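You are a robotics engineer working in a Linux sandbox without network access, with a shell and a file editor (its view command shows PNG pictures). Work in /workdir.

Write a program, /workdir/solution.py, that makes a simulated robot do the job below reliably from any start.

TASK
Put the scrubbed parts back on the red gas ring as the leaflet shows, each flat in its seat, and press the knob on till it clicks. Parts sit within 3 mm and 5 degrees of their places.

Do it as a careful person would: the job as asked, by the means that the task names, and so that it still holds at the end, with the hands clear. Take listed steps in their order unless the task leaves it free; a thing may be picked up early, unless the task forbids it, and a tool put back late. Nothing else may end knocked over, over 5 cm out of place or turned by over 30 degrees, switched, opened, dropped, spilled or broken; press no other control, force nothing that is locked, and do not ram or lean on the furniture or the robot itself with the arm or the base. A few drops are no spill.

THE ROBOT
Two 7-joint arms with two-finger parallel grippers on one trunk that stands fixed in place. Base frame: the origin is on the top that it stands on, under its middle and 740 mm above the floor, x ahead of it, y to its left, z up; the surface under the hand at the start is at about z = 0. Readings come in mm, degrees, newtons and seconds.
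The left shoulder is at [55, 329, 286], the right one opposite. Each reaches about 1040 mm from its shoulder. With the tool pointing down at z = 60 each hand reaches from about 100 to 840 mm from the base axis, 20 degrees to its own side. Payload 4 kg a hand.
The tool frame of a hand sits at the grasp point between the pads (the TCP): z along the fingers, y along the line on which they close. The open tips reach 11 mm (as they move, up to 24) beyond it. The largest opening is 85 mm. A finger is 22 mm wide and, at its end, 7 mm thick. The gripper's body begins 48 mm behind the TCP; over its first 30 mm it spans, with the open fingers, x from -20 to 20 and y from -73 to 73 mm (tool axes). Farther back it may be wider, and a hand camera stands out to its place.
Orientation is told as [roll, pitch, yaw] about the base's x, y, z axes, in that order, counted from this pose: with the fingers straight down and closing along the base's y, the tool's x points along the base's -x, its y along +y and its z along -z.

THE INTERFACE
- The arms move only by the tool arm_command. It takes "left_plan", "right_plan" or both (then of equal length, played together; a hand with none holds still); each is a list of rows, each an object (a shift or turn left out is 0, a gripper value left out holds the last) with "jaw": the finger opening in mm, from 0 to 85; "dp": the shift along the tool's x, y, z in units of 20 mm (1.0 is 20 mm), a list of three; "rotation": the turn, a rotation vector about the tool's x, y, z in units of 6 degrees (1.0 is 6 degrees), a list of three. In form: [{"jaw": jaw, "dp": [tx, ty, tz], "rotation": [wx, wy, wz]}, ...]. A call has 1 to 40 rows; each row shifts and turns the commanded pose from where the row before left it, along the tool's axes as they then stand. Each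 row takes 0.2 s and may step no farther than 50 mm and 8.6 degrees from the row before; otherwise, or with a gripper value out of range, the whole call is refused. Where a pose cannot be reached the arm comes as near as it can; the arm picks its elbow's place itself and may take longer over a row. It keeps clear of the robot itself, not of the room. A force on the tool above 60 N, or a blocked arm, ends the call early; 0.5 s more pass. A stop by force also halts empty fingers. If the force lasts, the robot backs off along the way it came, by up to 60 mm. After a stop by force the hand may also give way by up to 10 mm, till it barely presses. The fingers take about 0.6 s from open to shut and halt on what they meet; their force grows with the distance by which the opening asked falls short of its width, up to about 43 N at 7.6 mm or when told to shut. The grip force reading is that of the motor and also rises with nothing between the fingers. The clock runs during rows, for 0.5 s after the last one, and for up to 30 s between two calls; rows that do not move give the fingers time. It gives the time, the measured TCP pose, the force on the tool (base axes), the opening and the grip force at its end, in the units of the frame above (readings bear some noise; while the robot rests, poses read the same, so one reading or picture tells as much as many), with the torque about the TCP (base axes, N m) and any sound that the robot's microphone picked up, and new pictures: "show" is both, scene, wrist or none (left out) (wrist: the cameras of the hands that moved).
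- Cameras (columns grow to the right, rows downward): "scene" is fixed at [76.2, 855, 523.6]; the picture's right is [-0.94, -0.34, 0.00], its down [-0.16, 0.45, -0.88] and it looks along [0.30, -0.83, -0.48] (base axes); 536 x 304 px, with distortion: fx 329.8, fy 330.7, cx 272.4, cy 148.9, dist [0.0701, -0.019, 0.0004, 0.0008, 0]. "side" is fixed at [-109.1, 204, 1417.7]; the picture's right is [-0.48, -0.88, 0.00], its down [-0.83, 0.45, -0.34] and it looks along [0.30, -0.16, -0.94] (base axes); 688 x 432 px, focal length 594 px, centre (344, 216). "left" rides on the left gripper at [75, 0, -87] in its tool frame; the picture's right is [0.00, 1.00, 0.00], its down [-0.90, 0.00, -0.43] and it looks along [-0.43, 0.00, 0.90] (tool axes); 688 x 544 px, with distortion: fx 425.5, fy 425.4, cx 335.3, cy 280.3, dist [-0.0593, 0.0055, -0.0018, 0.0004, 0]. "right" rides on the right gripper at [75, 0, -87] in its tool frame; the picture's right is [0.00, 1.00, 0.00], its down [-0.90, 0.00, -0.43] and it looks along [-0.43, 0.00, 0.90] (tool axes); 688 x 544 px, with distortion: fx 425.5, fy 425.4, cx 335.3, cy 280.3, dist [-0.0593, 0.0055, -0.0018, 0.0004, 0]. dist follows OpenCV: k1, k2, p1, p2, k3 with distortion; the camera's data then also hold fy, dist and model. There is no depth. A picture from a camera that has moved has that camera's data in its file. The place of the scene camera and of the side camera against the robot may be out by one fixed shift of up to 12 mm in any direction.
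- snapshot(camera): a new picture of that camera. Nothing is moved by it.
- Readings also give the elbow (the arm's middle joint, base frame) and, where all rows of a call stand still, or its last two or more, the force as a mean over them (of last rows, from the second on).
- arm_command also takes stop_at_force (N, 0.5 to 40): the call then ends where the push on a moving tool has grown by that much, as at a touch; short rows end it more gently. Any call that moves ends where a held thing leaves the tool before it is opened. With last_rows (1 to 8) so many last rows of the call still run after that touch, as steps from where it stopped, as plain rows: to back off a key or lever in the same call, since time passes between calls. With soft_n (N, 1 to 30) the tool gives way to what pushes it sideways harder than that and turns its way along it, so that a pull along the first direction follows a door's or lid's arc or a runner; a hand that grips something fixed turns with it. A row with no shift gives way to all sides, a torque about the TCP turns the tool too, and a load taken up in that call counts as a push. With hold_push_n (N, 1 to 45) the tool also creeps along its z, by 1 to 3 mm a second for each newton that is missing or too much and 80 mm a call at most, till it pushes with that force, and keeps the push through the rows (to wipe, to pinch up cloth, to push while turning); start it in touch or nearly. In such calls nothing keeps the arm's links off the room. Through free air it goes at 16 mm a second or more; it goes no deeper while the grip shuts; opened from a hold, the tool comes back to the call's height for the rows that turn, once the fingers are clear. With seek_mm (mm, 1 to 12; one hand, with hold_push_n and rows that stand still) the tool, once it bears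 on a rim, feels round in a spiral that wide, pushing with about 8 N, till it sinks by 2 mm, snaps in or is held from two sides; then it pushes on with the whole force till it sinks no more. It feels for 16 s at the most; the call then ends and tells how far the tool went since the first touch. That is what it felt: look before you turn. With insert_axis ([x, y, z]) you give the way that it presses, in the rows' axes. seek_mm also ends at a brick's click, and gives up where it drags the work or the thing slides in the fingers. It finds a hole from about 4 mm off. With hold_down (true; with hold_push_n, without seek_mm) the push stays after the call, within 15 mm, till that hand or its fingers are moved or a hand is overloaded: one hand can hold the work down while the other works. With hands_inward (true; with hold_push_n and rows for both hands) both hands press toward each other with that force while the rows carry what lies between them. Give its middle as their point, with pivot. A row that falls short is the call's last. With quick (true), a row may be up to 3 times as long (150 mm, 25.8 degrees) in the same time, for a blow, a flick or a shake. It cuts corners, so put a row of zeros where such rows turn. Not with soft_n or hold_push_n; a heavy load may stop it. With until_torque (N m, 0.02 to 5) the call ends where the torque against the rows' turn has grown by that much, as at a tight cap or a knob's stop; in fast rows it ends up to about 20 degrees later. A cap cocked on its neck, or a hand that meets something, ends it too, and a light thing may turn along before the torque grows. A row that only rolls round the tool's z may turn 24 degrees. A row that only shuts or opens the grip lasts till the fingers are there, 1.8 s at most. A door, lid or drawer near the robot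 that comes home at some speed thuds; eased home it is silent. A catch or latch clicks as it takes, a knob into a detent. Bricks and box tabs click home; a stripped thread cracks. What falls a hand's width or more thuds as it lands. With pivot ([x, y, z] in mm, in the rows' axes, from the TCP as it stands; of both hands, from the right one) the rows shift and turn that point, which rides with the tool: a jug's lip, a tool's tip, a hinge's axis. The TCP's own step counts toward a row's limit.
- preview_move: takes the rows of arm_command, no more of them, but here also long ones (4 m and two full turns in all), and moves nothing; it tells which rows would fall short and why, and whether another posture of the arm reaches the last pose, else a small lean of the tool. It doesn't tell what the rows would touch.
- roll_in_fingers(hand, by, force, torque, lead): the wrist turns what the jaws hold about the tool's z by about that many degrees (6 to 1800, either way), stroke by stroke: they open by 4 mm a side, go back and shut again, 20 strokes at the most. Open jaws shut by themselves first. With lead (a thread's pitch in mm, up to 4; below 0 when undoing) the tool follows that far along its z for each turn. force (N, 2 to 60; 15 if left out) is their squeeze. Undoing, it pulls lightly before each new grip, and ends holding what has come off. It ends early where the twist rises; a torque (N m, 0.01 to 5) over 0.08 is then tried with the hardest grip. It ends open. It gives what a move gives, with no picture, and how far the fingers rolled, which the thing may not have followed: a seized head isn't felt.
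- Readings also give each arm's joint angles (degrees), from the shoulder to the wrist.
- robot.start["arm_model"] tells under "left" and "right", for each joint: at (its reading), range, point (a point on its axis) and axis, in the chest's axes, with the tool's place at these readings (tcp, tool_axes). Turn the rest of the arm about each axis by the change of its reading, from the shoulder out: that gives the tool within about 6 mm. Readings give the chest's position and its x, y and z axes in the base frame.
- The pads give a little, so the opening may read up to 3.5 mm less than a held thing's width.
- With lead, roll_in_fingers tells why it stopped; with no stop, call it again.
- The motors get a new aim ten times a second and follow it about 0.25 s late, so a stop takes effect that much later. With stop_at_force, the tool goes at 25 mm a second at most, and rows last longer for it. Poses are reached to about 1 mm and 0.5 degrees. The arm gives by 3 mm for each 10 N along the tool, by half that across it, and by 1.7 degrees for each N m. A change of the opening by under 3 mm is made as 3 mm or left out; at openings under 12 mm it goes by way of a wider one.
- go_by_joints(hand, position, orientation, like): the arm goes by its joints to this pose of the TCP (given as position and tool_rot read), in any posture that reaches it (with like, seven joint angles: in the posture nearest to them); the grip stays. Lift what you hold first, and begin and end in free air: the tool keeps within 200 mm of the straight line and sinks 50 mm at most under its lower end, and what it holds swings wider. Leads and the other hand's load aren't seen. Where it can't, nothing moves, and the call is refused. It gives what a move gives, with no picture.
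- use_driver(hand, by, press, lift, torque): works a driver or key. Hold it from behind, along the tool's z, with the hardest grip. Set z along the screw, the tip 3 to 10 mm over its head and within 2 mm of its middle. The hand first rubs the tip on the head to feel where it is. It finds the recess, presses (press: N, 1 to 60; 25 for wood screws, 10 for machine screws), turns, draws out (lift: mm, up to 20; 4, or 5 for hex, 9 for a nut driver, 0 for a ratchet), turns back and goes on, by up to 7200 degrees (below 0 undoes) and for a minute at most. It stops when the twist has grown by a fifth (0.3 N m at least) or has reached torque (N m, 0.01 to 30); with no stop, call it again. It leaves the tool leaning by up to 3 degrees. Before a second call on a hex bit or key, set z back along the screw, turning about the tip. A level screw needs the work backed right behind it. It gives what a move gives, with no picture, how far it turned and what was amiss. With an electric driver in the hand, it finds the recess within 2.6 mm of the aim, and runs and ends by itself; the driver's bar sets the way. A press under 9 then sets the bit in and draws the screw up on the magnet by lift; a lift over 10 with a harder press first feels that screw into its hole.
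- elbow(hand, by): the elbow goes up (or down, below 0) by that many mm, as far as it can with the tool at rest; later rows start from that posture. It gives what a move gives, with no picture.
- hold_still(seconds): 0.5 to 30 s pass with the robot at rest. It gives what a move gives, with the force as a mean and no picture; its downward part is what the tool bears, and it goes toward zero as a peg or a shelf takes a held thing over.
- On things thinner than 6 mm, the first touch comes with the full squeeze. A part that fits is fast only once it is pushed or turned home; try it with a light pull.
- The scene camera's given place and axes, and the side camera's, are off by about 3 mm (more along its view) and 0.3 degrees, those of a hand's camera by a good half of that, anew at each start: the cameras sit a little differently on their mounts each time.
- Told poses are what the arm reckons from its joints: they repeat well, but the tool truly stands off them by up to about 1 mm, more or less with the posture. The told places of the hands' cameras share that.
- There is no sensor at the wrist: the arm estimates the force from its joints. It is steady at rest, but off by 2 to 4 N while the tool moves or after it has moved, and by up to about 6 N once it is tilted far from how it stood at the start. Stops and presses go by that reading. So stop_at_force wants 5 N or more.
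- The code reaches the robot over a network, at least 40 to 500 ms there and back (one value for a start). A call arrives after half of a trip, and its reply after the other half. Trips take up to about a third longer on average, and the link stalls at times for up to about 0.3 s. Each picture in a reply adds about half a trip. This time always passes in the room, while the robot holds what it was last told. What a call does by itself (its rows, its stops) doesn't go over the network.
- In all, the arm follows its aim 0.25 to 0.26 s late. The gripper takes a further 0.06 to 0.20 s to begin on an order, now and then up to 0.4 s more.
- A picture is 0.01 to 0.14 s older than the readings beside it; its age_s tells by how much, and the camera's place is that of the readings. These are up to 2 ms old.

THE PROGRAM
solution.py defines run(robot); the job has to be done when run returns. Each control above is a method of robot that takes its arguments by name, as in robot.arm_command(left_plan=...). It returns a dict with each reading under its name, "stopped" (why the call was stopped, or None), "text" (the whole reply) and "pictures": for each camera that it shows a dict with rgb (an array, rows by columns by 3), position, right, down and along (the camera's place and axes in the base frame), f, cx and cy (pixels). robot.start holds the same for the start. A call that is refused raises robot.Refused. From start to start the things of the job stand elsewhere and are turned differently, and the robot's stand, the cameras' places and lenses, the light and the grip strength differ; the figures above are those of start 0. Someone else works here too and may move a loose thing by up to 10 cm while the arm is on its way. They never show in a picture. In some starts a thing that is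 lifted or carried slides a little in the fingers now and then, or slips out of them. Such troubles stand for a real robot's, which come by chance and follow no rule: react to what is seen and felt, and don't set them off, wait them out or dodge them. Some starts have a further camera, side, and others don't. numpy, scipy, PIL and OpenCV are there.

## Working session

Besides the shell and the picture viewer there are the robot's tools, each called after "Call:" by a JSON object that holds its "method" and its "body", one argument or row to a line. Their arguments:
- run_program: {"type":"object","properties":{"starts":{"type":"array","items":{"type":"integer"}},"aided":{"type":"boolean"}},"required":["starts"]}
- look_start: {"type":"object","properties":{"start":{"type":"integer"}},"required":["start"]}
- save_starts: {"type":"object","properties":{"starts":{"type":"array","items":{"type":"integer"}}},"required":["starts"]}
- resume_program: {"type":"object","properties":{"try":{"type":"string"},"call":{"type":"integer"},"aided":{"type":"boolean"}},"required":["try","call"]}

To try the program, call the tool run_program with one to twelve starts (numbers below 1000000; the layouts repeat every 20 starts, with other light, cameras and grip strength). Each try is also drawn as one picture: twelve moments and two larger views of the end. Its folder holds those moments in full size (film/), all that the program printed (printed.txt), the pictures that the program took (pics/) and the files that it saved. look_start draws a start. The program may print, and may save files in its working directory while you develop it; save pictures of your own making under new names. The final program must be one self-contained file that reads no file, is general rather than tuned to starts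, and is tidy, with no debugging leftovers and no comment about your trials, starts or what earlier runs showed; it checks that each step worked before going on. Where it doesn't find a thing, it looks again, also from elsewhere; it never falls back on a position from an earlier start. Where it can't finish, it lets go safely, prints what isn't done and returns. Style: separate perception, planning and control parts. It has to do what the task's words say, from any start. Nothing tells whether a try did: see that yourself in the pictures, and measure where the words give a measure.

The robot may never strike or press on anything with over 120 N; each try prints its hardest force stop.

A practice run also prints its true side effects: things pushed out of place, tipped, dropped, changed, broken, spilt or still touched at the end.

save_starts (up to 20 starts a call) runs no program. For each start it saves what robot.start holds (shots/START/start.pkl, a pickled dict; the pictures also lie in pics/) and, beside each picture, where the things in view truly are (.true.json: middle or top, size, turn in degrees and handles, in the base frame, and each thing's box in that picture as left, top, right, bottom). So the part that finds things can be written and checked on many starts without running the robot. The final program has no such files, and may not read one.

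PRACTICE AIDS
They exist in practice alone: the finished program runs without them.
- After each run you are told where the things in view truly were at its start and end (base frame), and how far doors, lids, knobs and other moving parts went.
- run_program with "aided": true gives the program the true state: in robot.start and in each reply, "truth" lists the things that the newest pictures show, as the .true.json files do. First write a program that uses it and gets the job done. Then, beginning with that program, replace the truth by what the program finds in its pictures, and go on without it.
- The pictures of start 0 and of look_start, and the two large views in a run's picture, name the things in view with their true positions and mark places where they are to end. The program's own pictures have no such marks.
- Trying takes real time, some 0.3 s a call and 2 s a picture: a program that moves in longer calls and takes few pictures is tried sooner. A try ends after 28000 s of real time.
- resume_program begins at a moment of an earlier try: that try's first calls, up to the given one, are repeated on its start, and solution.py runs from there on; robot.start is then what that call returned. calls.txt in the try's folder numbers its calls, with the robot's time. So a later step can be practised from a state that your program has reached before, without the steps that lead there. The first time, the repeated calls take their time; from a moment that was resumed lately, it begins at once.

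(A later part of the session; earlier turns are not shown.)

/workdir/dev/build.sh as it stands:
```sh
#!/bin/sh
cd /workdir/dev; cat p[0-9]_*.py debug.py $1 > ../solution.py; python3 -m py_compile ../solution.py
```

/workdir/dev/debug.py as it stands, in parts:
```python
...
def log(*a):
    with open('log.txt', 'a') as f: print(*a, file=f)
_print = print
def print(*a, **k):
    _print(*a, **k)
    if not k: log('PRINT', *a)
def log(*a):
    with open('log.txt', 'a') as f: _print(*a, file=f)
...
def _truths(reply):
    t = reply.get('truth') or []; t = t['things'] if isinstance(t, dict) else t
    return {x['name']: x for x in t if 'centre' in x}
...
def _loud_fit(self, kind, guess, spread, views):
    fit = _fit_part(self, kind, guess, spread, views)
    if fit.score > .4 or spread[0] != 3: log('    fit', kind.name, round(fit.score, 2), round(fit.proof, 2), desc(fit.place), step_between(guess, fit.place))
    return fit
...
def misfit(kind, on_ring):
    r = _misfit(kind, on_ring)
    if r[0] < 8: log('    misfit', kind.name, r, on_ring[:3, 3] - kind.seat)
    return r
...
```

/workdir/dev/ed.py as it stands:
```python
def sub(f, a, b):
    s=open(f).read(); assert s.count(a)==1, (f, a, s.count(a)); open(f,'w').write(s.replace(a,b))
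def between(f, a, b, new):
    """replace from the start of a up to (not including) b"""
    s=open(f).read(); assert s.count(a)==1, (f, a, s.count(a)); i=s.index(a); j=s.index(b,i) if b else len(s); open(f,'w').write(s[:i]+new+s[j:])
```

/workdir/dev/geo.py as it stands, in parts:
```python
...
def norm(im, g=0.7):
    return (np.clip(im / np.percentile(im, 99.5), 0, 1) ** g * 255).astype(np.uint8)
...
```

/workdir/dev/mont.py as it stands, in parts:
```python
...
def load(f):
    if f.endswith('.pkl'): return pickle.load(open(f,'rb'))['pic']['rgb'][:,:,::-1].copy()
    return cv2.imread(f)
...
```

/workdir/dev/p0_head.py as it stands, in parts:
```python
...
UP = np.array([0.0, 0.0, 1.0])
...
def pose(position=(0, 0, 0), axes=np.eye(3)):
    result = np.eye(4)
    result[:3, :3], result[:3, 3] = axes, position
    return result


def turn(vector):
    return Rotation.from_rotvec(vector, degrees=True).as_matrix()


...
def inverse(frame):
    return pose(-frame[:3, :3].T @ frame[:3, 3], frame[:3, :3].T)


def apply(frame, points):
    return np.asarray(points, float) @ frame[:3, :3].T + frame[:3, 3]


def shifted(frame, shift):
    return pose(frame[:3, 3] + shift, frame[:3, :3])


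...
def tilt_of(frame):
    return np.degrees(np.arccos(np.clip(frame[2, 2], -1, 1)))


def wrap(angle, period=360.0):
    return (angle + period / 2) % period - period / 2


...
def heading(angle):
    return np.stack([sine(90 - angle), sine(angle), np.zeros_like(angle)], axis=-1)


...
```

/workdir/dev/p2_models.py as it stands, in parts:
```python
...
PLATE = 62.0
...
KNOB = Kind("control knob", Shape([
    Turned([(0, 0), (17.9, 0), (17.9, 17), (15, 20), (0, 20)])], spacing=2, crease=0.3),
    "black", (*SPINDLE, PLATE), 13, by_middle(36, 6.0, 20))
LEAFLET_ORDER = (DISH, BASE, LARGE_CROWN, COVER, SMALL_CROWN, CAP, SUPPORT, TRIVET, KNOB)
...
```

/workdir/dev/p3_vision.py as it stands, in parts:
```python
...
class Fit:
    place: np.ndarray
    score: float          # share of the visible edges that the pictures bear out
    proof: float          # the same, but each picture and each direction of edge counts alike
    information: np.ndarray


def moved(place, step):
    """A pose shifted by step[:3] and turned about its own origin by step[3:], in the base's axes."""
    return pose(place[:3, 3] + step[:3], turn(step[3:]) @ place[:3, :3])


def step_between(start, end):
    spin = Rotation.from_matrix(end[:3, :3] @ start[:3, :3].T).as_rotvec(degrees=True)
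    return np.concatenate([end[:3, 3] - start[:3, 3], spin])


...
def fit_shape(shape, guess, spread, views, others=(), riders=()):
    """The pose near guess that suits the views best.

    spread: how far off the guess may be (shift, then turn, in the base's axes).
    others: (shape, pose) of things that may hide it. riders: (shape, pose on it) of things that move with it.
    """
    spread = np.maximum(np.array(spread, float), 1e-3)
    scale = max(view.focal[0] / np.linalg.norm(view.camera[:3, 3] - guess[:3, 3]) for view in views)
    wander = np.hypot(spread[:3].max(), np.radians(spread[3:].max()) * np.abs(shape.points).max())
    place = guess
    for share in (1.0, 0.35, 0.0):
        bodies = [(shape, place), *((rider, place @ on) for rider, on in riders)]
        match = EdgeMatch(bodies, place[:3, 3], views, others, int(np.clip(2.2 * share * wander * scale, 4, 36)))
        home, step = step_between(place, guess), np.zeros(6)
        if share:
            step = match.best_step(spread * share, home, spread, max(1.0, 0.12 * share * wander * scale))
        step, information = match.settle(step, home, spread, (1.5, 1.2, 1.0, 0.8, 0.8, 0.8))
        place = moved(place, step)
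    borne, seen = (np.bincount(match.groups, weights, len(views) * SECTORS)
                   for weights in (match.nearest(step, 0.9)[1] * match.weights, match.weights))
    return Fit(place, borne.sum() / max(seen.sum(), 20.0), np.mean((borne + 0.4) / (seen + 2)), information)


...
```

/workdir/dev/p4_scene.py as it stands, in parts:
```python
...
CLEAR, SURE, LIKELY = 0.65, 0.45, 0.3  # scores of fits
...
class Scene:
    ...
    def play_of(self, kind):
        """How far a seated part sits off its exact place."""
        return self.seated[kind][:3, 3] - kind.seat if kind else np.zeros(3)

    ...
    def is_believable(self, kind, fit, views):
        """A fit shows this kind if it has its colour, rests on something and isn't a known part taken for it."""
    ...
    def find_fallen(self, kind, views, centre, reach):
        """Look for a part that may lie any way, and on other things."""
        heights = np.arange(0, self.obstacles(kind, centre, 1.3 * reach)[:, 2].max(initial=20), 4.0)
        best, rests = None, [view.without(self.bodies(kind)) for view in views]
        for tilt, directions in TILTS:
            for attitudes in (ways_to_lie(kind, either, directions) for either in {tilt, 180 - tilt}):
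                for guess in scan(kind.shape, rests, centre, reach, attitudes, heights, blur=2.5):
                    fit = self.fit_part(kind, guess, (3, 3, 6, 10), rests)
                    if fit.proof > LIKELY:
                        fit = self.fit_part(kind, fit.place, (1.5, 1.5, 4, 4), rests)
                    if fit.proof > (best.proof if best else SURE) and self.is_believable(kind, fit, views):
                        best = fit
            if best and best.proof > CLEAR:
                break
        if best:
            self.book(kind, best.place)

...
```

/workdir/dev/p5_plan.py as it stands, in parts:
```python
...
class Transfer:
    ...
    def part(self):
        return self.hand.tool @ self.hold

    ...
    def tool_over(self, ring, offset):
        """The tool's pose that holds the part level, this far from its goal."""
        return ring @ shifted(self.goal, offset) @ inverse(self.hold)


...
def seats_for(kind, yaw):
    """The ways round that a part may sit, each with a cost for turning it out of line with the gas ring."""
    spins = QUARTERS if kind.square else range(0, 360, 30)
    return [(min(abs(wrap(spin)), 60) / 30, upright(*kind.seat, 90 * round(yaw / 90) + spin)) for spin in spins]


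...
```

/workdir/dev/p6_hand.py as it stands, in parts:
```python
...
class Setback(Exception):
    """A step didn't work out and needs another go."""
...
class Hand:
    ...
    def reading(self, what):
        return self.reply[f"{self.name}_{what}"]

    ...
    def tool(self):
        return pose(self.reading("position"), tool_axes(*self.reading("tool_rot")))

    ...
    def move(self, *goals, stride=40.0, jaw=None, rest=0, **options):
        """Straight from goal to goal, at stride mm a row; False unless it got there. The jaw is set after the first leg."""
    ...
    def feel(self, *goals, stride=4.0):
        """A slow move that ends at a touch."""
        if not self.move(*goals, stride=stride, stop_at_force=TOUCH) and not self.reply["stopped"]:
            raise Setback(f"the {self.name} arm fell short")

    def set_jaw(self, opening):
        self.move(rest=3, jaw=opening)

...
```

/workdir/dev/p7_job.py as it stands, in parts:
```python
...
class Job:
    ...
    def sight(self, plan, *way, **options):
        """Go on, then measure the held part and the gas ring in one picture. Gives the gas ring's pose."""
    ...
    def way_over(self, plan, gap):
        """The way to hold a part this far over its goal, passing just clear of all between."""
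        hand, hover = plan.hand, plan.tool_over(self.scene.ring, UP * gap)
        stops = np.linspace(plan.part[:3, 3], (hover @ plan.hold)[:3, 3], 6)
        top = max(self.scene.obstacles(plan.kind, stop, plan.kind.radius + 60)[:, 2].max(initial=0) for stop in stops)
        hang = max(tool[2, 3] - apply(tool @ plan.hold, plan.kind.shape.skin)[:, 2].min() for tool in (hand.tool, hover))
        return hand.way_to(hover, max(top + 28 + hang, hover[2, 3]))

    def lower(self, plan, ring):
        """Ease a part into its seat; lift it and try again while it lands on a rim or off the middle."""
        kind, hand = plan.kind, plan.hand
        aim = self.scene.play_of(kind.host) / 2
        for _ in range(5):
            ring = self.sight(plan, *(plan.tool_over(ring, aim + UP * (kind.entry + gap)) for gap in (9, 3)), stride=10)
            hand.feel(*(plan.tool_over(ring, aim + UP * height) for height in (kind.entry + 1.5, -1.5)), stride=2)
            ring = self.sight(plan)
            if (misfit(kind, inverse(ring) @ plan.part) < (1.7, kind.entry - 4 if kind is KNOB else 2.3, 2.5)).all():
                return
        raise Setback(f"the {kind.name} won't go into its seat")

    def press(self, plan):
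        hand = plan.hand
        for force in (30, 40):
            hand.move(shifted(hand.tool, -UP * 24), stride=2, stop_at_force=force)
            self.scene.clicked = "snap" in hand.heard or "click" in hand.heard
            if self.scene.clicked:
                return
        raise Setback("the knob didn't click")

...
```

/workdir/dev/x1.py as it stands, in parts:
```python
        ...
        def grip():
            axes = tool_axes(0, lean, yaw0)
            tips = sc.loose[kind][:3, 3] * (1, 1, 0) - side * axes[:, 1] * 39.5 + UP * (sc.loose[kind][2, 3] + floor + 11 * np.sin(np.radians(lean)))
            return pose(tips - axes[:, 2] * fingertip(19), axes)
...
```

View /tmp/m.png

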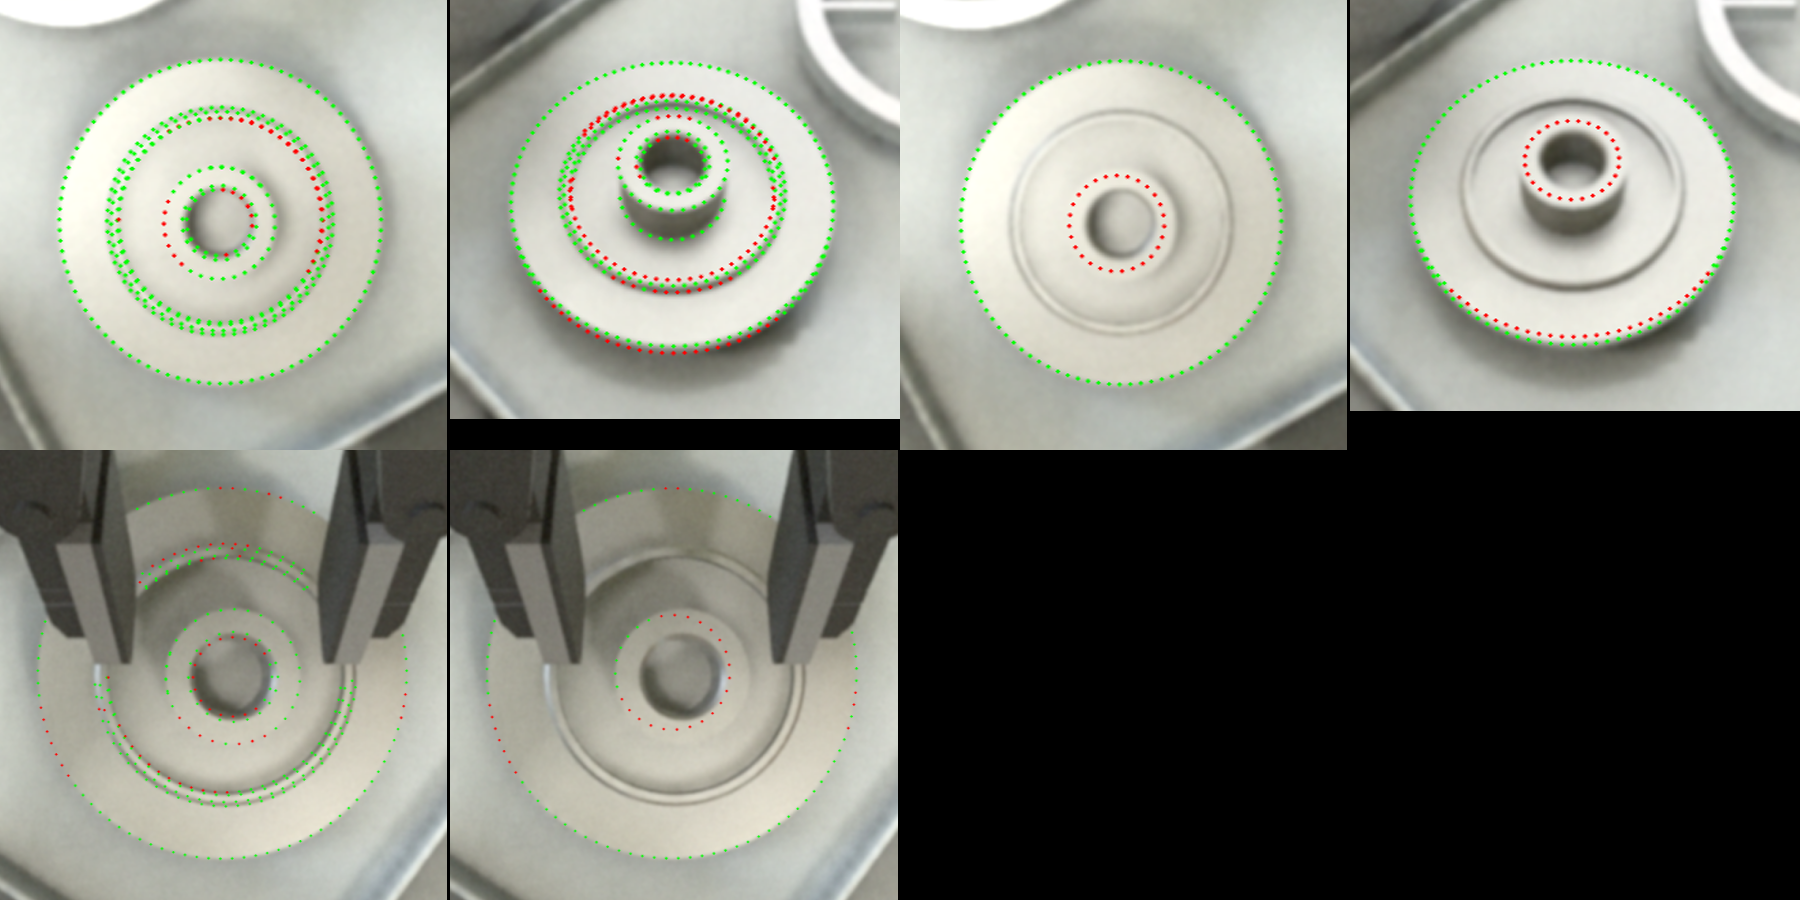

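```bash
cd /workdir/runs; grep -n -E " 8(2[6-9]|3[0-3])\.[0-9]" 011_start12/calls.txt | cut -c1-200; head -3 011_start12/calls.txt; grep -E "held control knob|misfit control knob|== (press|lower control)|TRUE control" -A0 011_start17/log.txt | cut -c1-160; grep -A8 "== press" 011_start17/log.txt | cut -c1-330; python3 - <<'EOF'
import pickle
d=pickle.load(open('011_start12/v137.pkl','rb'))
t=d['truth']; t=t['things'] if isinstance(t,dict) else t
for x in t:
    if x['name'] in('control knob','gas ring'): print(x)
EOF
```

```text
321:321 826.7 s arm_command
322:322 828.6 s arm_command
323:323 830.8 s arm_command
324:324 831.7 s arm_command
325:325 833.4 s arm_command
1 2.4 s arm_command
2 17.7 s go_by_joints
3 23.4 s arm_command
  [view 74 left t=369.1 cpu=33] TRUE control knob [323.0, 448.0, 14.0] tilt 0
--
  [view 75 left t=370.7 cpu=33] TRUE control knob [323.0, 448.0, 14.0] tilt 0
--
  [view 76 left t=381.4 cpu=33] TRUE control knob [193.0, 49.0, 115.0] tilt 0
    held control knob 0.75 [192.4   49.84 105.75] yaw -29.70 tilt 0.50 [-0.76 -0.03 -0.23 -0.28  0.29 -0.  ]
--
== lower control knob
--
  [view 77 left t=383.4 cpu=33] TRUE control knob [195.0, 50.0, 88.0] tilt 1
    held control knob 0.74 [194.62  50.82  78.29] yaw -30.20 tilt 0.44 [-0.19  0.23  0.05  0.24  0.26  0.  ]
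--
  [view 78 left t=386.4 cpu=33] TRUE control knob [195.0, 50.0, 83.0] tilt 0
    held control knob 0.71 [194.57  50.35  73.52] yaw -29.60 tilt 0.18 [-0.13 -0.12 -0.16 -0.08 -0.03  0.  ]
--
    misfit control knob [ 0.25 11.54  0.  ] [ 0.23 -0.1  11.45]
--
  [view 79 left t=388.1 cpu=33] TRUE control knob [195.0, 50.0, 88.0] tilt 1
    held control knob 0.75 [194.2   50.78  78.11] yaw -29.60 tilt 0.63 [-0.08 -0.01  0.19  0.17  0.22  0.  ]
--
  [view 80 left t=391.0 cpu=34] TRUE control knob [194.0, 50.0, 83.0] tilt 0
    held control knob 0.69 [194.11  50.15  73.74] yaw -30.10 tilt 0.06 [-0.02 -0.21  0.04 -0.1  -0.14  0.  ]
--
    misfit control knob [ 0.31 11.39  0.  ] [-0.25 -0.17 11.33]
--
  [view 81 left t=392.8 cpu=34] TRUE control knob [195.0, 50.0, 87.0] tilt 0
    held control knob 0.74 [194.8   50.53  77.75] yaw -30.10 tilt 0.15 [ 0.09  0.38  0.01  0.04  0.13 -0.  ]
--
  [view 82 left t=396.8 cpu=34] TRUE control knob [194.0, 50.0, 73.0] tilt 0
    held control knob 0.73 [193.92  50.4   63.75] yaw -29.60 tilt 0.16 [-0.08 -0.23 -0.3  -0.03  0.01 -0.  ]
--
    misfit control knob [0.43 1.58 0.  ] [-0.41 -0.12  1.52]
== press control knob
--
  [view 83 left t=404.6 cpu=34] TRUE control knob [194.0, 50.0, 72.0] tilt 0
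--
    misfit control knob [0.69 0.88 0.  ] [ 0.69  0.1  -0.82]
--
  [view 84 left t=407.9 cpu=34] TRUE control knob [194.0, 50.0, 72.0] tilt 0
--
  [view 85 left t=411.8 cpu=34] TRUE control knob [194.0, 50.0, 72.0] tilt 0
--
  [view 86 left t=415.8 cpu=34] TRUE control knob [194.0, 50.0, 72.0] tilt 0
--
    misfit control knob [0.69 0.   0.  ] [ 0.69  0.1  -0.  ]
--
    misfit control knob [0.17 0.24 0.  ] [-0.07 -0.15  0.01]
== press control knob
  [l t=399.8 [194.6, 50.6, 85.7] [0.0, -0.7, 30.3] err [-0.2, 0.2, 16.6, 0.4, -0.0, -0.1] F [0.3, -0.1, -1.8] jaw 35.3 J [30, 31, -46, 128, 41, 36, 43] stopped in row 10 (left hand): the force on the tool changed by as much as was asked; the commanded pose now lies on the row's line, as far along as t snap ]
== release control knob
  [l t=401.3 [194.9, 50.1, 86.6] [0.0, -0.7, 30.3] err [0.3, -0.5, 0.9, 0.0, 0.0, 0.0] F [-0.1, 0.7, -0.1] jaw 40.1 J [30, 31, -46, 128, 41, 37, 43]   ]
  [l t=403.0 [195.7, 50.7, 108.9] [0.0, -0.7, 30.4] err [0.8, 0.6, 0.3, 0.0, -0.0, 0.1] F [1.2, -0.3, -0.9] jaw 40.1 J [27, 29, -50, 126, 36, 40, 47]   ]
  [l t=404.6 [193.9, 49.8, 137.9] [-0.1, -0.7, 30.3] err [-1.0, -0.3, -0.7, -0.1, -0.1, -0.0] F [0.6, 0.6, 0.6] jaw 85.2 J [23, 26, -55, 124, 31, 45, 52]   ]
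  [view 83 left t=404.6 cpu=34] TRUE control knob [194.0, 50.0, 72.0] tilt 0
    fit control knob 0.76 0.69 [193.82  50.68  61.85] yaw -29.70 tilt 0.10 [ 0.09 -0.1   5.5  -0.42 -0.12  0.  ]
    ring 0.83 [-0.13  0.46  1.05 -0.05 -0.17  0.03]
{'name': 'gas ring', 'centre': [325.0, 68.0, 40.0], 'size': [254.0, 300.0, 80.0], 'yaw': -93.0, 'tilt': 0, 'foot_top_z': [0.0, 80.0]}
{'name': 'control knob', 'centre': [210.0, 73.0, 83.0], 'size': [36.0, 36.0, 20.0], 'yaw': -126.0, 'tilt': 1, 'foot_top_z': [73.0, 93.0]}
```

```bash
cd /workdir/dev; cat > x3.py <<'EOF'

def run(robot):
    first = _pickle.load(open('/workdir/shots/0/start.pkl', 'rb'))
    robot.start.setdefault('arm_model', first['arm_model'])
    h = Hand(robot, 'left'); t0 = h.tool
    print('start', h.reading('position'))
    hover = shifted(t0, UP * 5)
    def probe(label, top, force=7):
        h.move(shifted(top, UP * 6), top, stride=5, rest=1)
        h.move(shifted(top, -UP * 13), stride=2, stop_at_force=force)
        print(label, 'at', np.round(h.tool[:3, 3] - t0[:3, 3], 1), h.reading('ft_force'), h.heard)
        h.move(shifted(h.tool, UP * 14), stride=3)
    for f in (7, 12, 18):
        probe(f'force {f}', hover, f)
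    for dx, dy in ((.8, 0), (-.8, 0), (0, .8), (0, -.8), (-.8, .8), (-1.5, 0), (0, 1.5)):
        probe(f'shift {dx} {dy}', shifted(hover, (dx, dy, 0)))
    for yaw in (5, 10, 15, 22, 32):
        probe(f'yaw {yaw}', pose(hover[:3, 3], turn(UP * yaw) @ hover[:3, :3]))
    h.move(shifted(hover, UP * 6), hover, stride=5, rest=1)
    h.move(shifted(hover, -UP * 13), stride=2, stop_at_force=7)
    r = robot.arm_command(left_plan=[{'dp': [0, 0, 0]}] * 5, hold_push_n=10, seek_mm=2.5)
    print(r['text'])
EOF
./build.sh x3.py
```

```text
(no output)
```

Call:
{"method": "resume_program", "body": {
  "try": "011_start12",
  "call": 324,
  "aided": true
}}

```text
start 12: the program ran to its end; ended at 917 s after 48 calls; force stops 0; side effects: stove knob is still touched; picture: runs/012_start12/film.png
truly, at the start (base frame, mm): gas ring middle [325.0, 68.0, 40.0], turned -93.0 degrees; drip dish middle [377.0, 337.0, 11.0], turned -91.0 degrees; burner base middle [199.0, 314.0, 22.0], turned -91.0 degrees; large crown middle [203.0, -215.0, 13.0], turned -81.0 degrees; cover ring middle [222.0, -339.0, 9.0], turned -81.0 degrees; small crown middle [426.0, 460.0, 17.0], turned -91.0 degrees; burner cap middle [361.0, 460.0, 9.0], turned -91.0 degrees; pan support middle [388.0, -253.0, 42.0], turned -81.0 degrees; pot trivet middle [215.0, 432.0, 12.0], turned -91.0 degrees; control knob middle [304.0, 461.0, 14.0], turned -91.0 degrees; gas ring leaflet middle [599.0, 36.0, 133.0], turned -90.0 degrees; burner tray middle [300.0, 373.0, 9.0], turned -91.0 degrees; trivet tray middle [317.0, -264.0, 7.0], turned -81.0 degrees
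truly, at the end (base frame, mm): gas ring middle [325.0, 68.0, 40.0], turned -93.0 degrees; drip dish middle [340.0, 68.0, 69.0], turned -92.0 degrees; burner base middle [339.0, 67.0, 84.0], turned -136.0 degrees; large crown middle [340.0, 67.0, 94.0], turned -94.0 degrees; cover ring middle [340.0, 68.0, 104.0], turned -92.0 degrees; small crown middle [339.0, 67.0, 105.0], turned -95.0 degrees; burner cap middle [340.0, 66.0, 118.0], turned -94.0 degrees; pan support middle [340.0, 67.0, 100.0], turned -93.0 degrees; pot trivet middle [340.0, 67.0, 140.0], turned -93.0 degrees; control knob middle [209.0, 73.0, 73.0], turned -119.0 degrees; orange cloth middle [313.0, -520.0, 26.0], its own corners [[387.0, -557.0, 3.0], [304.0, -473.0, 3.0], [216.0, -465.0, 3.0], [312.0, -644.0, 3.0]], 28% lying open; burner tray middle [289.0, 378.0, 9.0], turned -94.0 degrees; trivet tray middle [317.0, -264.0, 7.0], turned -81.0 degrees; soap box middle [180.0, -690.0, 17.0], turned -86.0 degrees; gas ring leaflet middle [599.0, 36.0, 133.0], turned -90.0 degrees; steel wool box middle [90.0, -690.0, 20.0], turned -93.0 degrees
start [210.1, 73.2, 100.5]
force 7 at [-0.1 -0.3 -0.1] [1.4, 0.1, 2.0] 
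force 12 at [-0.1 -0.1  0.2] [1.3, 1.9, 0.5] 
force 18 at [-0.3 -0.3  0.1] [-0.3, 0.5, 2.8] 
shift 0.8 0 at [0.4 0.1 0.4] [1.7, 0.6, 0.1] 
shift -0.8 0 at [-1.2 -0.2 -7.6] [0.8, 1.9, 1.0] 
shift 0 0.8 at [-0.4  0.7 -0.1] [0.1, 1.0, 0.9] 
shift 0 -0.8 at [-0.1 -0.4  0.3] [0.0, 1.4, 0.3] 
shift -0.8 0.8 at [-0.3  0.7 -7.7] [1.0, 1.7, 1.6] 
shift -1.5 0 at [-0.9  0.  -8.5] [-0.2, 0.8, 1.3] 
shift 0 1.5 at [-0.6  0.6 -8.6] [-1.2, -0.3, 0.5] 
yaw 5 at [-0.4  0.6 -6.9] [0.0, 2.3, 1.3] 
yaw 10 at [-0.6 -0.2 -8.2] [-0.7, 2.9, 3.3] 
yaw 15 at [-0.5  0.4 -8.1] [0.5, -0.1, 2.1] 
yaw 22 at [-0.1  0.1 -0.1] [-1.1, 0.8, 2.0] 
yaw 32 at [0.2 0.  0. ] [0.2, 0.8, 0.2] 
time: 916.4
left_position: [209.5, 73.6, 90.5]
left_tool_rot: [0.1, -1.0, 32.6]
left_ft_force: [0.9, 2.1, 1.6]
left_mean force: [-0.67, 2.37, 6.63]
left_wrist_torque: [-0.19, 0.1, 0.0]
left_opening: 35.6
left_gripper_force: 41.8
left_joint angles: [26.7, 28.6, -44.7, 130.1, 37.8, 35.1, 47.2]
left_elbow: [239.1, 248.1, 657.0]
right_position: [351.4, -499.3, 241.5]
right_tool_rot: [0.3, -0.4, -79.9]
right_ft_force: [1.9, 1.4, 1.0]
right_mean force: [1.97, 1.33, 0.93]
right_wrist_torque: [-0.26, 0.28, 0.09]
right_opening: 85.2
right_gripper_force: 0.2
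right_joint angles: [4.8, 8.8, 40.3, 111.8, -6.3, 61.1, 138.4]
right_elbow: [128.1, -331.0, 700.9]
left joints allow a turn about the tool's z of: [170.0, -320.0]
the left tool went since the first touch: [-1.2, 0.2, -10.5]
chest position: [-0.2, 0.0, 285.8]
chest axes: [[1.0, 0.0, 0.0], [0.0, 1.0, 0.0], [0.0, 0.0, 1.0]]
stopped in row 5 (left hand): it sank and bears again, or is held from two sides; the commanded pose is now the measured one
```

```bash
cd /workdir/runs; python3 - <<'EOF'
import pickle,glob
for r in ('011_start17','011_start16','011_start14','011_start12','011_start11','011_start15','010_start13','010_start9','010_start10','010_start18','010_start19','010_start14','010_start17'):
    out=[]
    for f in sorted(glob.glob(r+'/v*.pkl')):
        d=pickle.load(open(f,'rb')); t=d['truth']; t=t['things'] if isinstance(t,dict) else t
        T={x['name']:x for x in t}
        if 'gas ring' in T: ry=T['gas ring']['yaw']
        if 'control knob' in T:
            e=(T['control knob']['centre'][2],T['control knob']['yaw']-ry)
            if not out or out[-1]!=e: out.append(e)
    print(r,' '.join(f'z{z:.0f}:{y:.0f}' for z,y in out))
EOF
```

```text
011_start17 z14:0 z115:-30 z88:-30 z83:-29 z88:-29 z83:-30 z87:-30 z73:-29 z72:-26
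011_start16 z14:-6 z116:-29 z88:-29 z73:-29 z72:-26
011_start14 z14:-5 z114:-29 z88:-29 z73:-29 z72:-27
011_start12 z14:2 z14:1 z14:0 z14:-1 z118:-33 z88:-33 z83:-33 z88:-33 z83:-33 z88:-33 z83:-33 z88:-33 z83:-33 z88:-33 z83:-33 z54:7 z53:54 z14:54 z118:96 z88:96 z73:96 z72:94
011_start11 z14:0 z118:0 z88:1 z73:0 z72:0
011_start15 z14:0 z116:0 z88:0 z73:0 z72:0
010_start13 z14:2 z111:0 z89:0 z83:0 z88:0 z83:0 z88:1 z73:0 z72:0
010_start9 z14:-2 z108:0 z88:0 z83:0 z87:0 z73:0 z72:0
010_start10 z14:-1 z108:0 z88:0 z73:0 z72:-1
010_start18 z14:2 z110:0 z88:0 z73:-1 z72:-1
010_start19 z14:-3 z108:0 z88:0 z73:1 z72:1
010_start14 z14:-5 z109:-29 z87:-29 z73:-29 z72:-26
010_start17 z14:0 z109:-30 z87:-30 z73:-30 z72:-27
```

```bash
cd /workdir/dev; python3 - <<'EOF'
from ed import *
f='p3_vision.py'
sub(f,'''    proof: float          # the same, but each picture and each direction of edge counts alike
''','''    proof: float          # the same, but each picture and each direction of edge counts alike
    merit: float          # how much of the pictures it explains, less what it leaves unproved
''')
sub(f,'''    return Fit(place, borne.sum() / max(seen.sum(), 20.0), np.mean((borne + 0.4) / (seen + 2)), information)''',
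'''    return Fit(place, borne.sum() / max(seen.sum(), 20.0), np.mean((borne + 0.4) / (seen + 2)),
               borne.sum() - 0.35 * seen.sum(), information)''')
f='p4_scene.py'
sub(f,'''                    if fit.proof > (best.proof if best else SURE) and self.is_believable(kind, fit, views):''',
'''                    if fit.proof > SURE and fit.merit > (best.merit if best else 0) and self.is_believable(kind, fit, views):''')
sub('p5_plan.py','min(abs(wrap(spin)), 60) / 30','min(abs(wrap(spin)), 60) / 12')
f='p7_job.py'
between(f,'    def lower(self','    def press(self','''    def lower(self, plan, ring):
        """Ease a part into its seat; lift it and try again, a little aside, while it lands on a rim."""
        kind, hand = plan.kind, plan.hand
        aim = self.scene.play_of(kind.host) / 2
        for x, y in NUDGES:
            ring = self.sight(plan, *(plan.tool_over(ring, aim + UP * (kind.entry + gap)) for gap in (9, 3)), stride=10)
            hand.feel(*(plan.tool_over(ring, aim + (x, y, height)) for height in (kind.entry + 1.5, -1.5)), stride=2)
            if kind is KNOB and plan.part[2, 3] > PLATE + 6:
                hand.move(rest=5, hold_push_n=10, seek_mm=2.5)
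            ring = self.sight(plan)
            if (misfit(kind, inverse(ring) @ plan.part) < (1.7, 6 if kind is KNOB else 2.3, 2.5)).all():
                return
        raise Setback(f"the {kind.name} won't go into its seat")

''')
sub(f,'''SITES =''','''NUDGES = ((0, 0), (0, 0), (0.9, 0), (-0.9, 0), (0, 0.9), (0, -0.9))
SITES =''')
sub('debug.py',"round(fit.proof, 2), desc","round(fit.proof, 2), round(fit.merit), desc")
EOF
cat > x2.py <<'EOF'

_rng = []
_dropped = set()
_pick = Job.pick
DROP_SALT, DROP_COUNT = 1, 3
def _dropping(self, plan):
    _pick(self, plan)
    if not _rng:
        _rng.append(np.random.default_rng([DROP_SALT, int(abs(self.scene.ring[0, 3]) * 1000)]))
        _rng.append([LEAFLET_ORDER[i] for i in _rng[0].permutation(9)[:DROP_COUNT]])
    rng, victims = _rng
    if plan.kind not in victims or plan.kind in _dropped or plan.goal is None: return
    _dropped.add(plan.kind)
    hand = plan.hand
    way = self.way_over(plan, plan.kind.entry + 30)
    f = rng.choice([0.05, rng.random(), rng.random()])
    mid = moved(way[0], step_between(way[0], way[-2]) * f)
    tilt = heading(rng.uniform(0, 360)) * rng.uniform(0, 25)
    mid = moved(mid, np.r_[0, 0, 5, tilt])
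    if hand.move(way[0], mid, stride=25) or not hand.reply['stopped']:
        hand.move(rest=3, jaw=min(85, plan.grip.width + 12))
        hand.move(shifted(hand.tool, UP * 30), stride=10)
        hand.set_jaw(0)
    hand.cramped = False
    raise Setback(f'INJECTED drop of {plan.kind.name} at {f:.2f} tilt {np.linalg.norm(tilt):.0f}')
Job.pick = _dropping
_search = Job.search
def _judged(self, kind):
    _search(self, kind)
    t = _truths(self.busy.reply).get(kind.name); p = self.scene.loose[kind]
    _print(f'  found {kind.name} {np.round(apply(p, UP * kind.height / 2))} tilt {tilt_of(p):.0f}; true', t and (t['centre'], t['tilt']))
    log(f'FOUND {kind.name} {np.round(apply(p, UP * kind.height / 2))} tilt {tilt_of(p):.0f}; true', t and (t['centre'], t['tilt']))
Job.search = _judged
EOF
./build.sh x2.py; python3 t10.py 12 14 16 17
```

```text
12 l44/0/0 c16.6,6 1.2s | l24/25/0 c45.0,45 0.1s | r-6/10/0 c5.1,2 2.6s | cover ring NONE | l59/0/0 c45.0,3 0.0s | l59/0/0 c6.1,11 0.0s | r-81/0/0 c45.0,17 0.0s | l94/10/0 c6.5,45 0.6s | l144/0/0 c12.3,4 0.5s
14 l43/0/0 c21.0,6 0.6s | l28/15/0 c45.0,45 0.1s | r-70/3/0 c6.4,2 3.0s | r-95/0/0 c5.3,3 0.1s | l48/0/0 c45.0,3 0.0s | l48/0/0 c7.8,11 0.0s | r-80/0/0 c45.0,17 0.0s | l88/0/0 c6.6,45 0.2s | l138/0/0 c12.4,4 0.5s
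16 l42/0/0 c20.9,6 0.5s | l32/15/0 c45.0,45 0.1s | r-19/10/0 c9.8,2 3.6s | r-119/6/0 c18.1,4 0.1s | l47/0/0 c45.0,3 0.0s | l52/0/0 c5.7,11 0.0s | r-84/0/0 c45.0,17 0.0s | l72/0/0 c20.2,45 0.2s | l137/0/0 c12.2,4 0.5s
17 l50/0/0 c20.9,6 1.0s | l20/20/0 c45.0,45 0.1s | r-7/10/0 c6.1,2 4.3s | cover ring NONE | l55/0/0 c45.0,3 0.0s | l60/0/0 c6.1,11 0.0s | r-82/0/0 c45.0,17 0.0s | l90/3/0 c10.1,45 0.5s | l145/0/0 c12.4,4 0.7s
```

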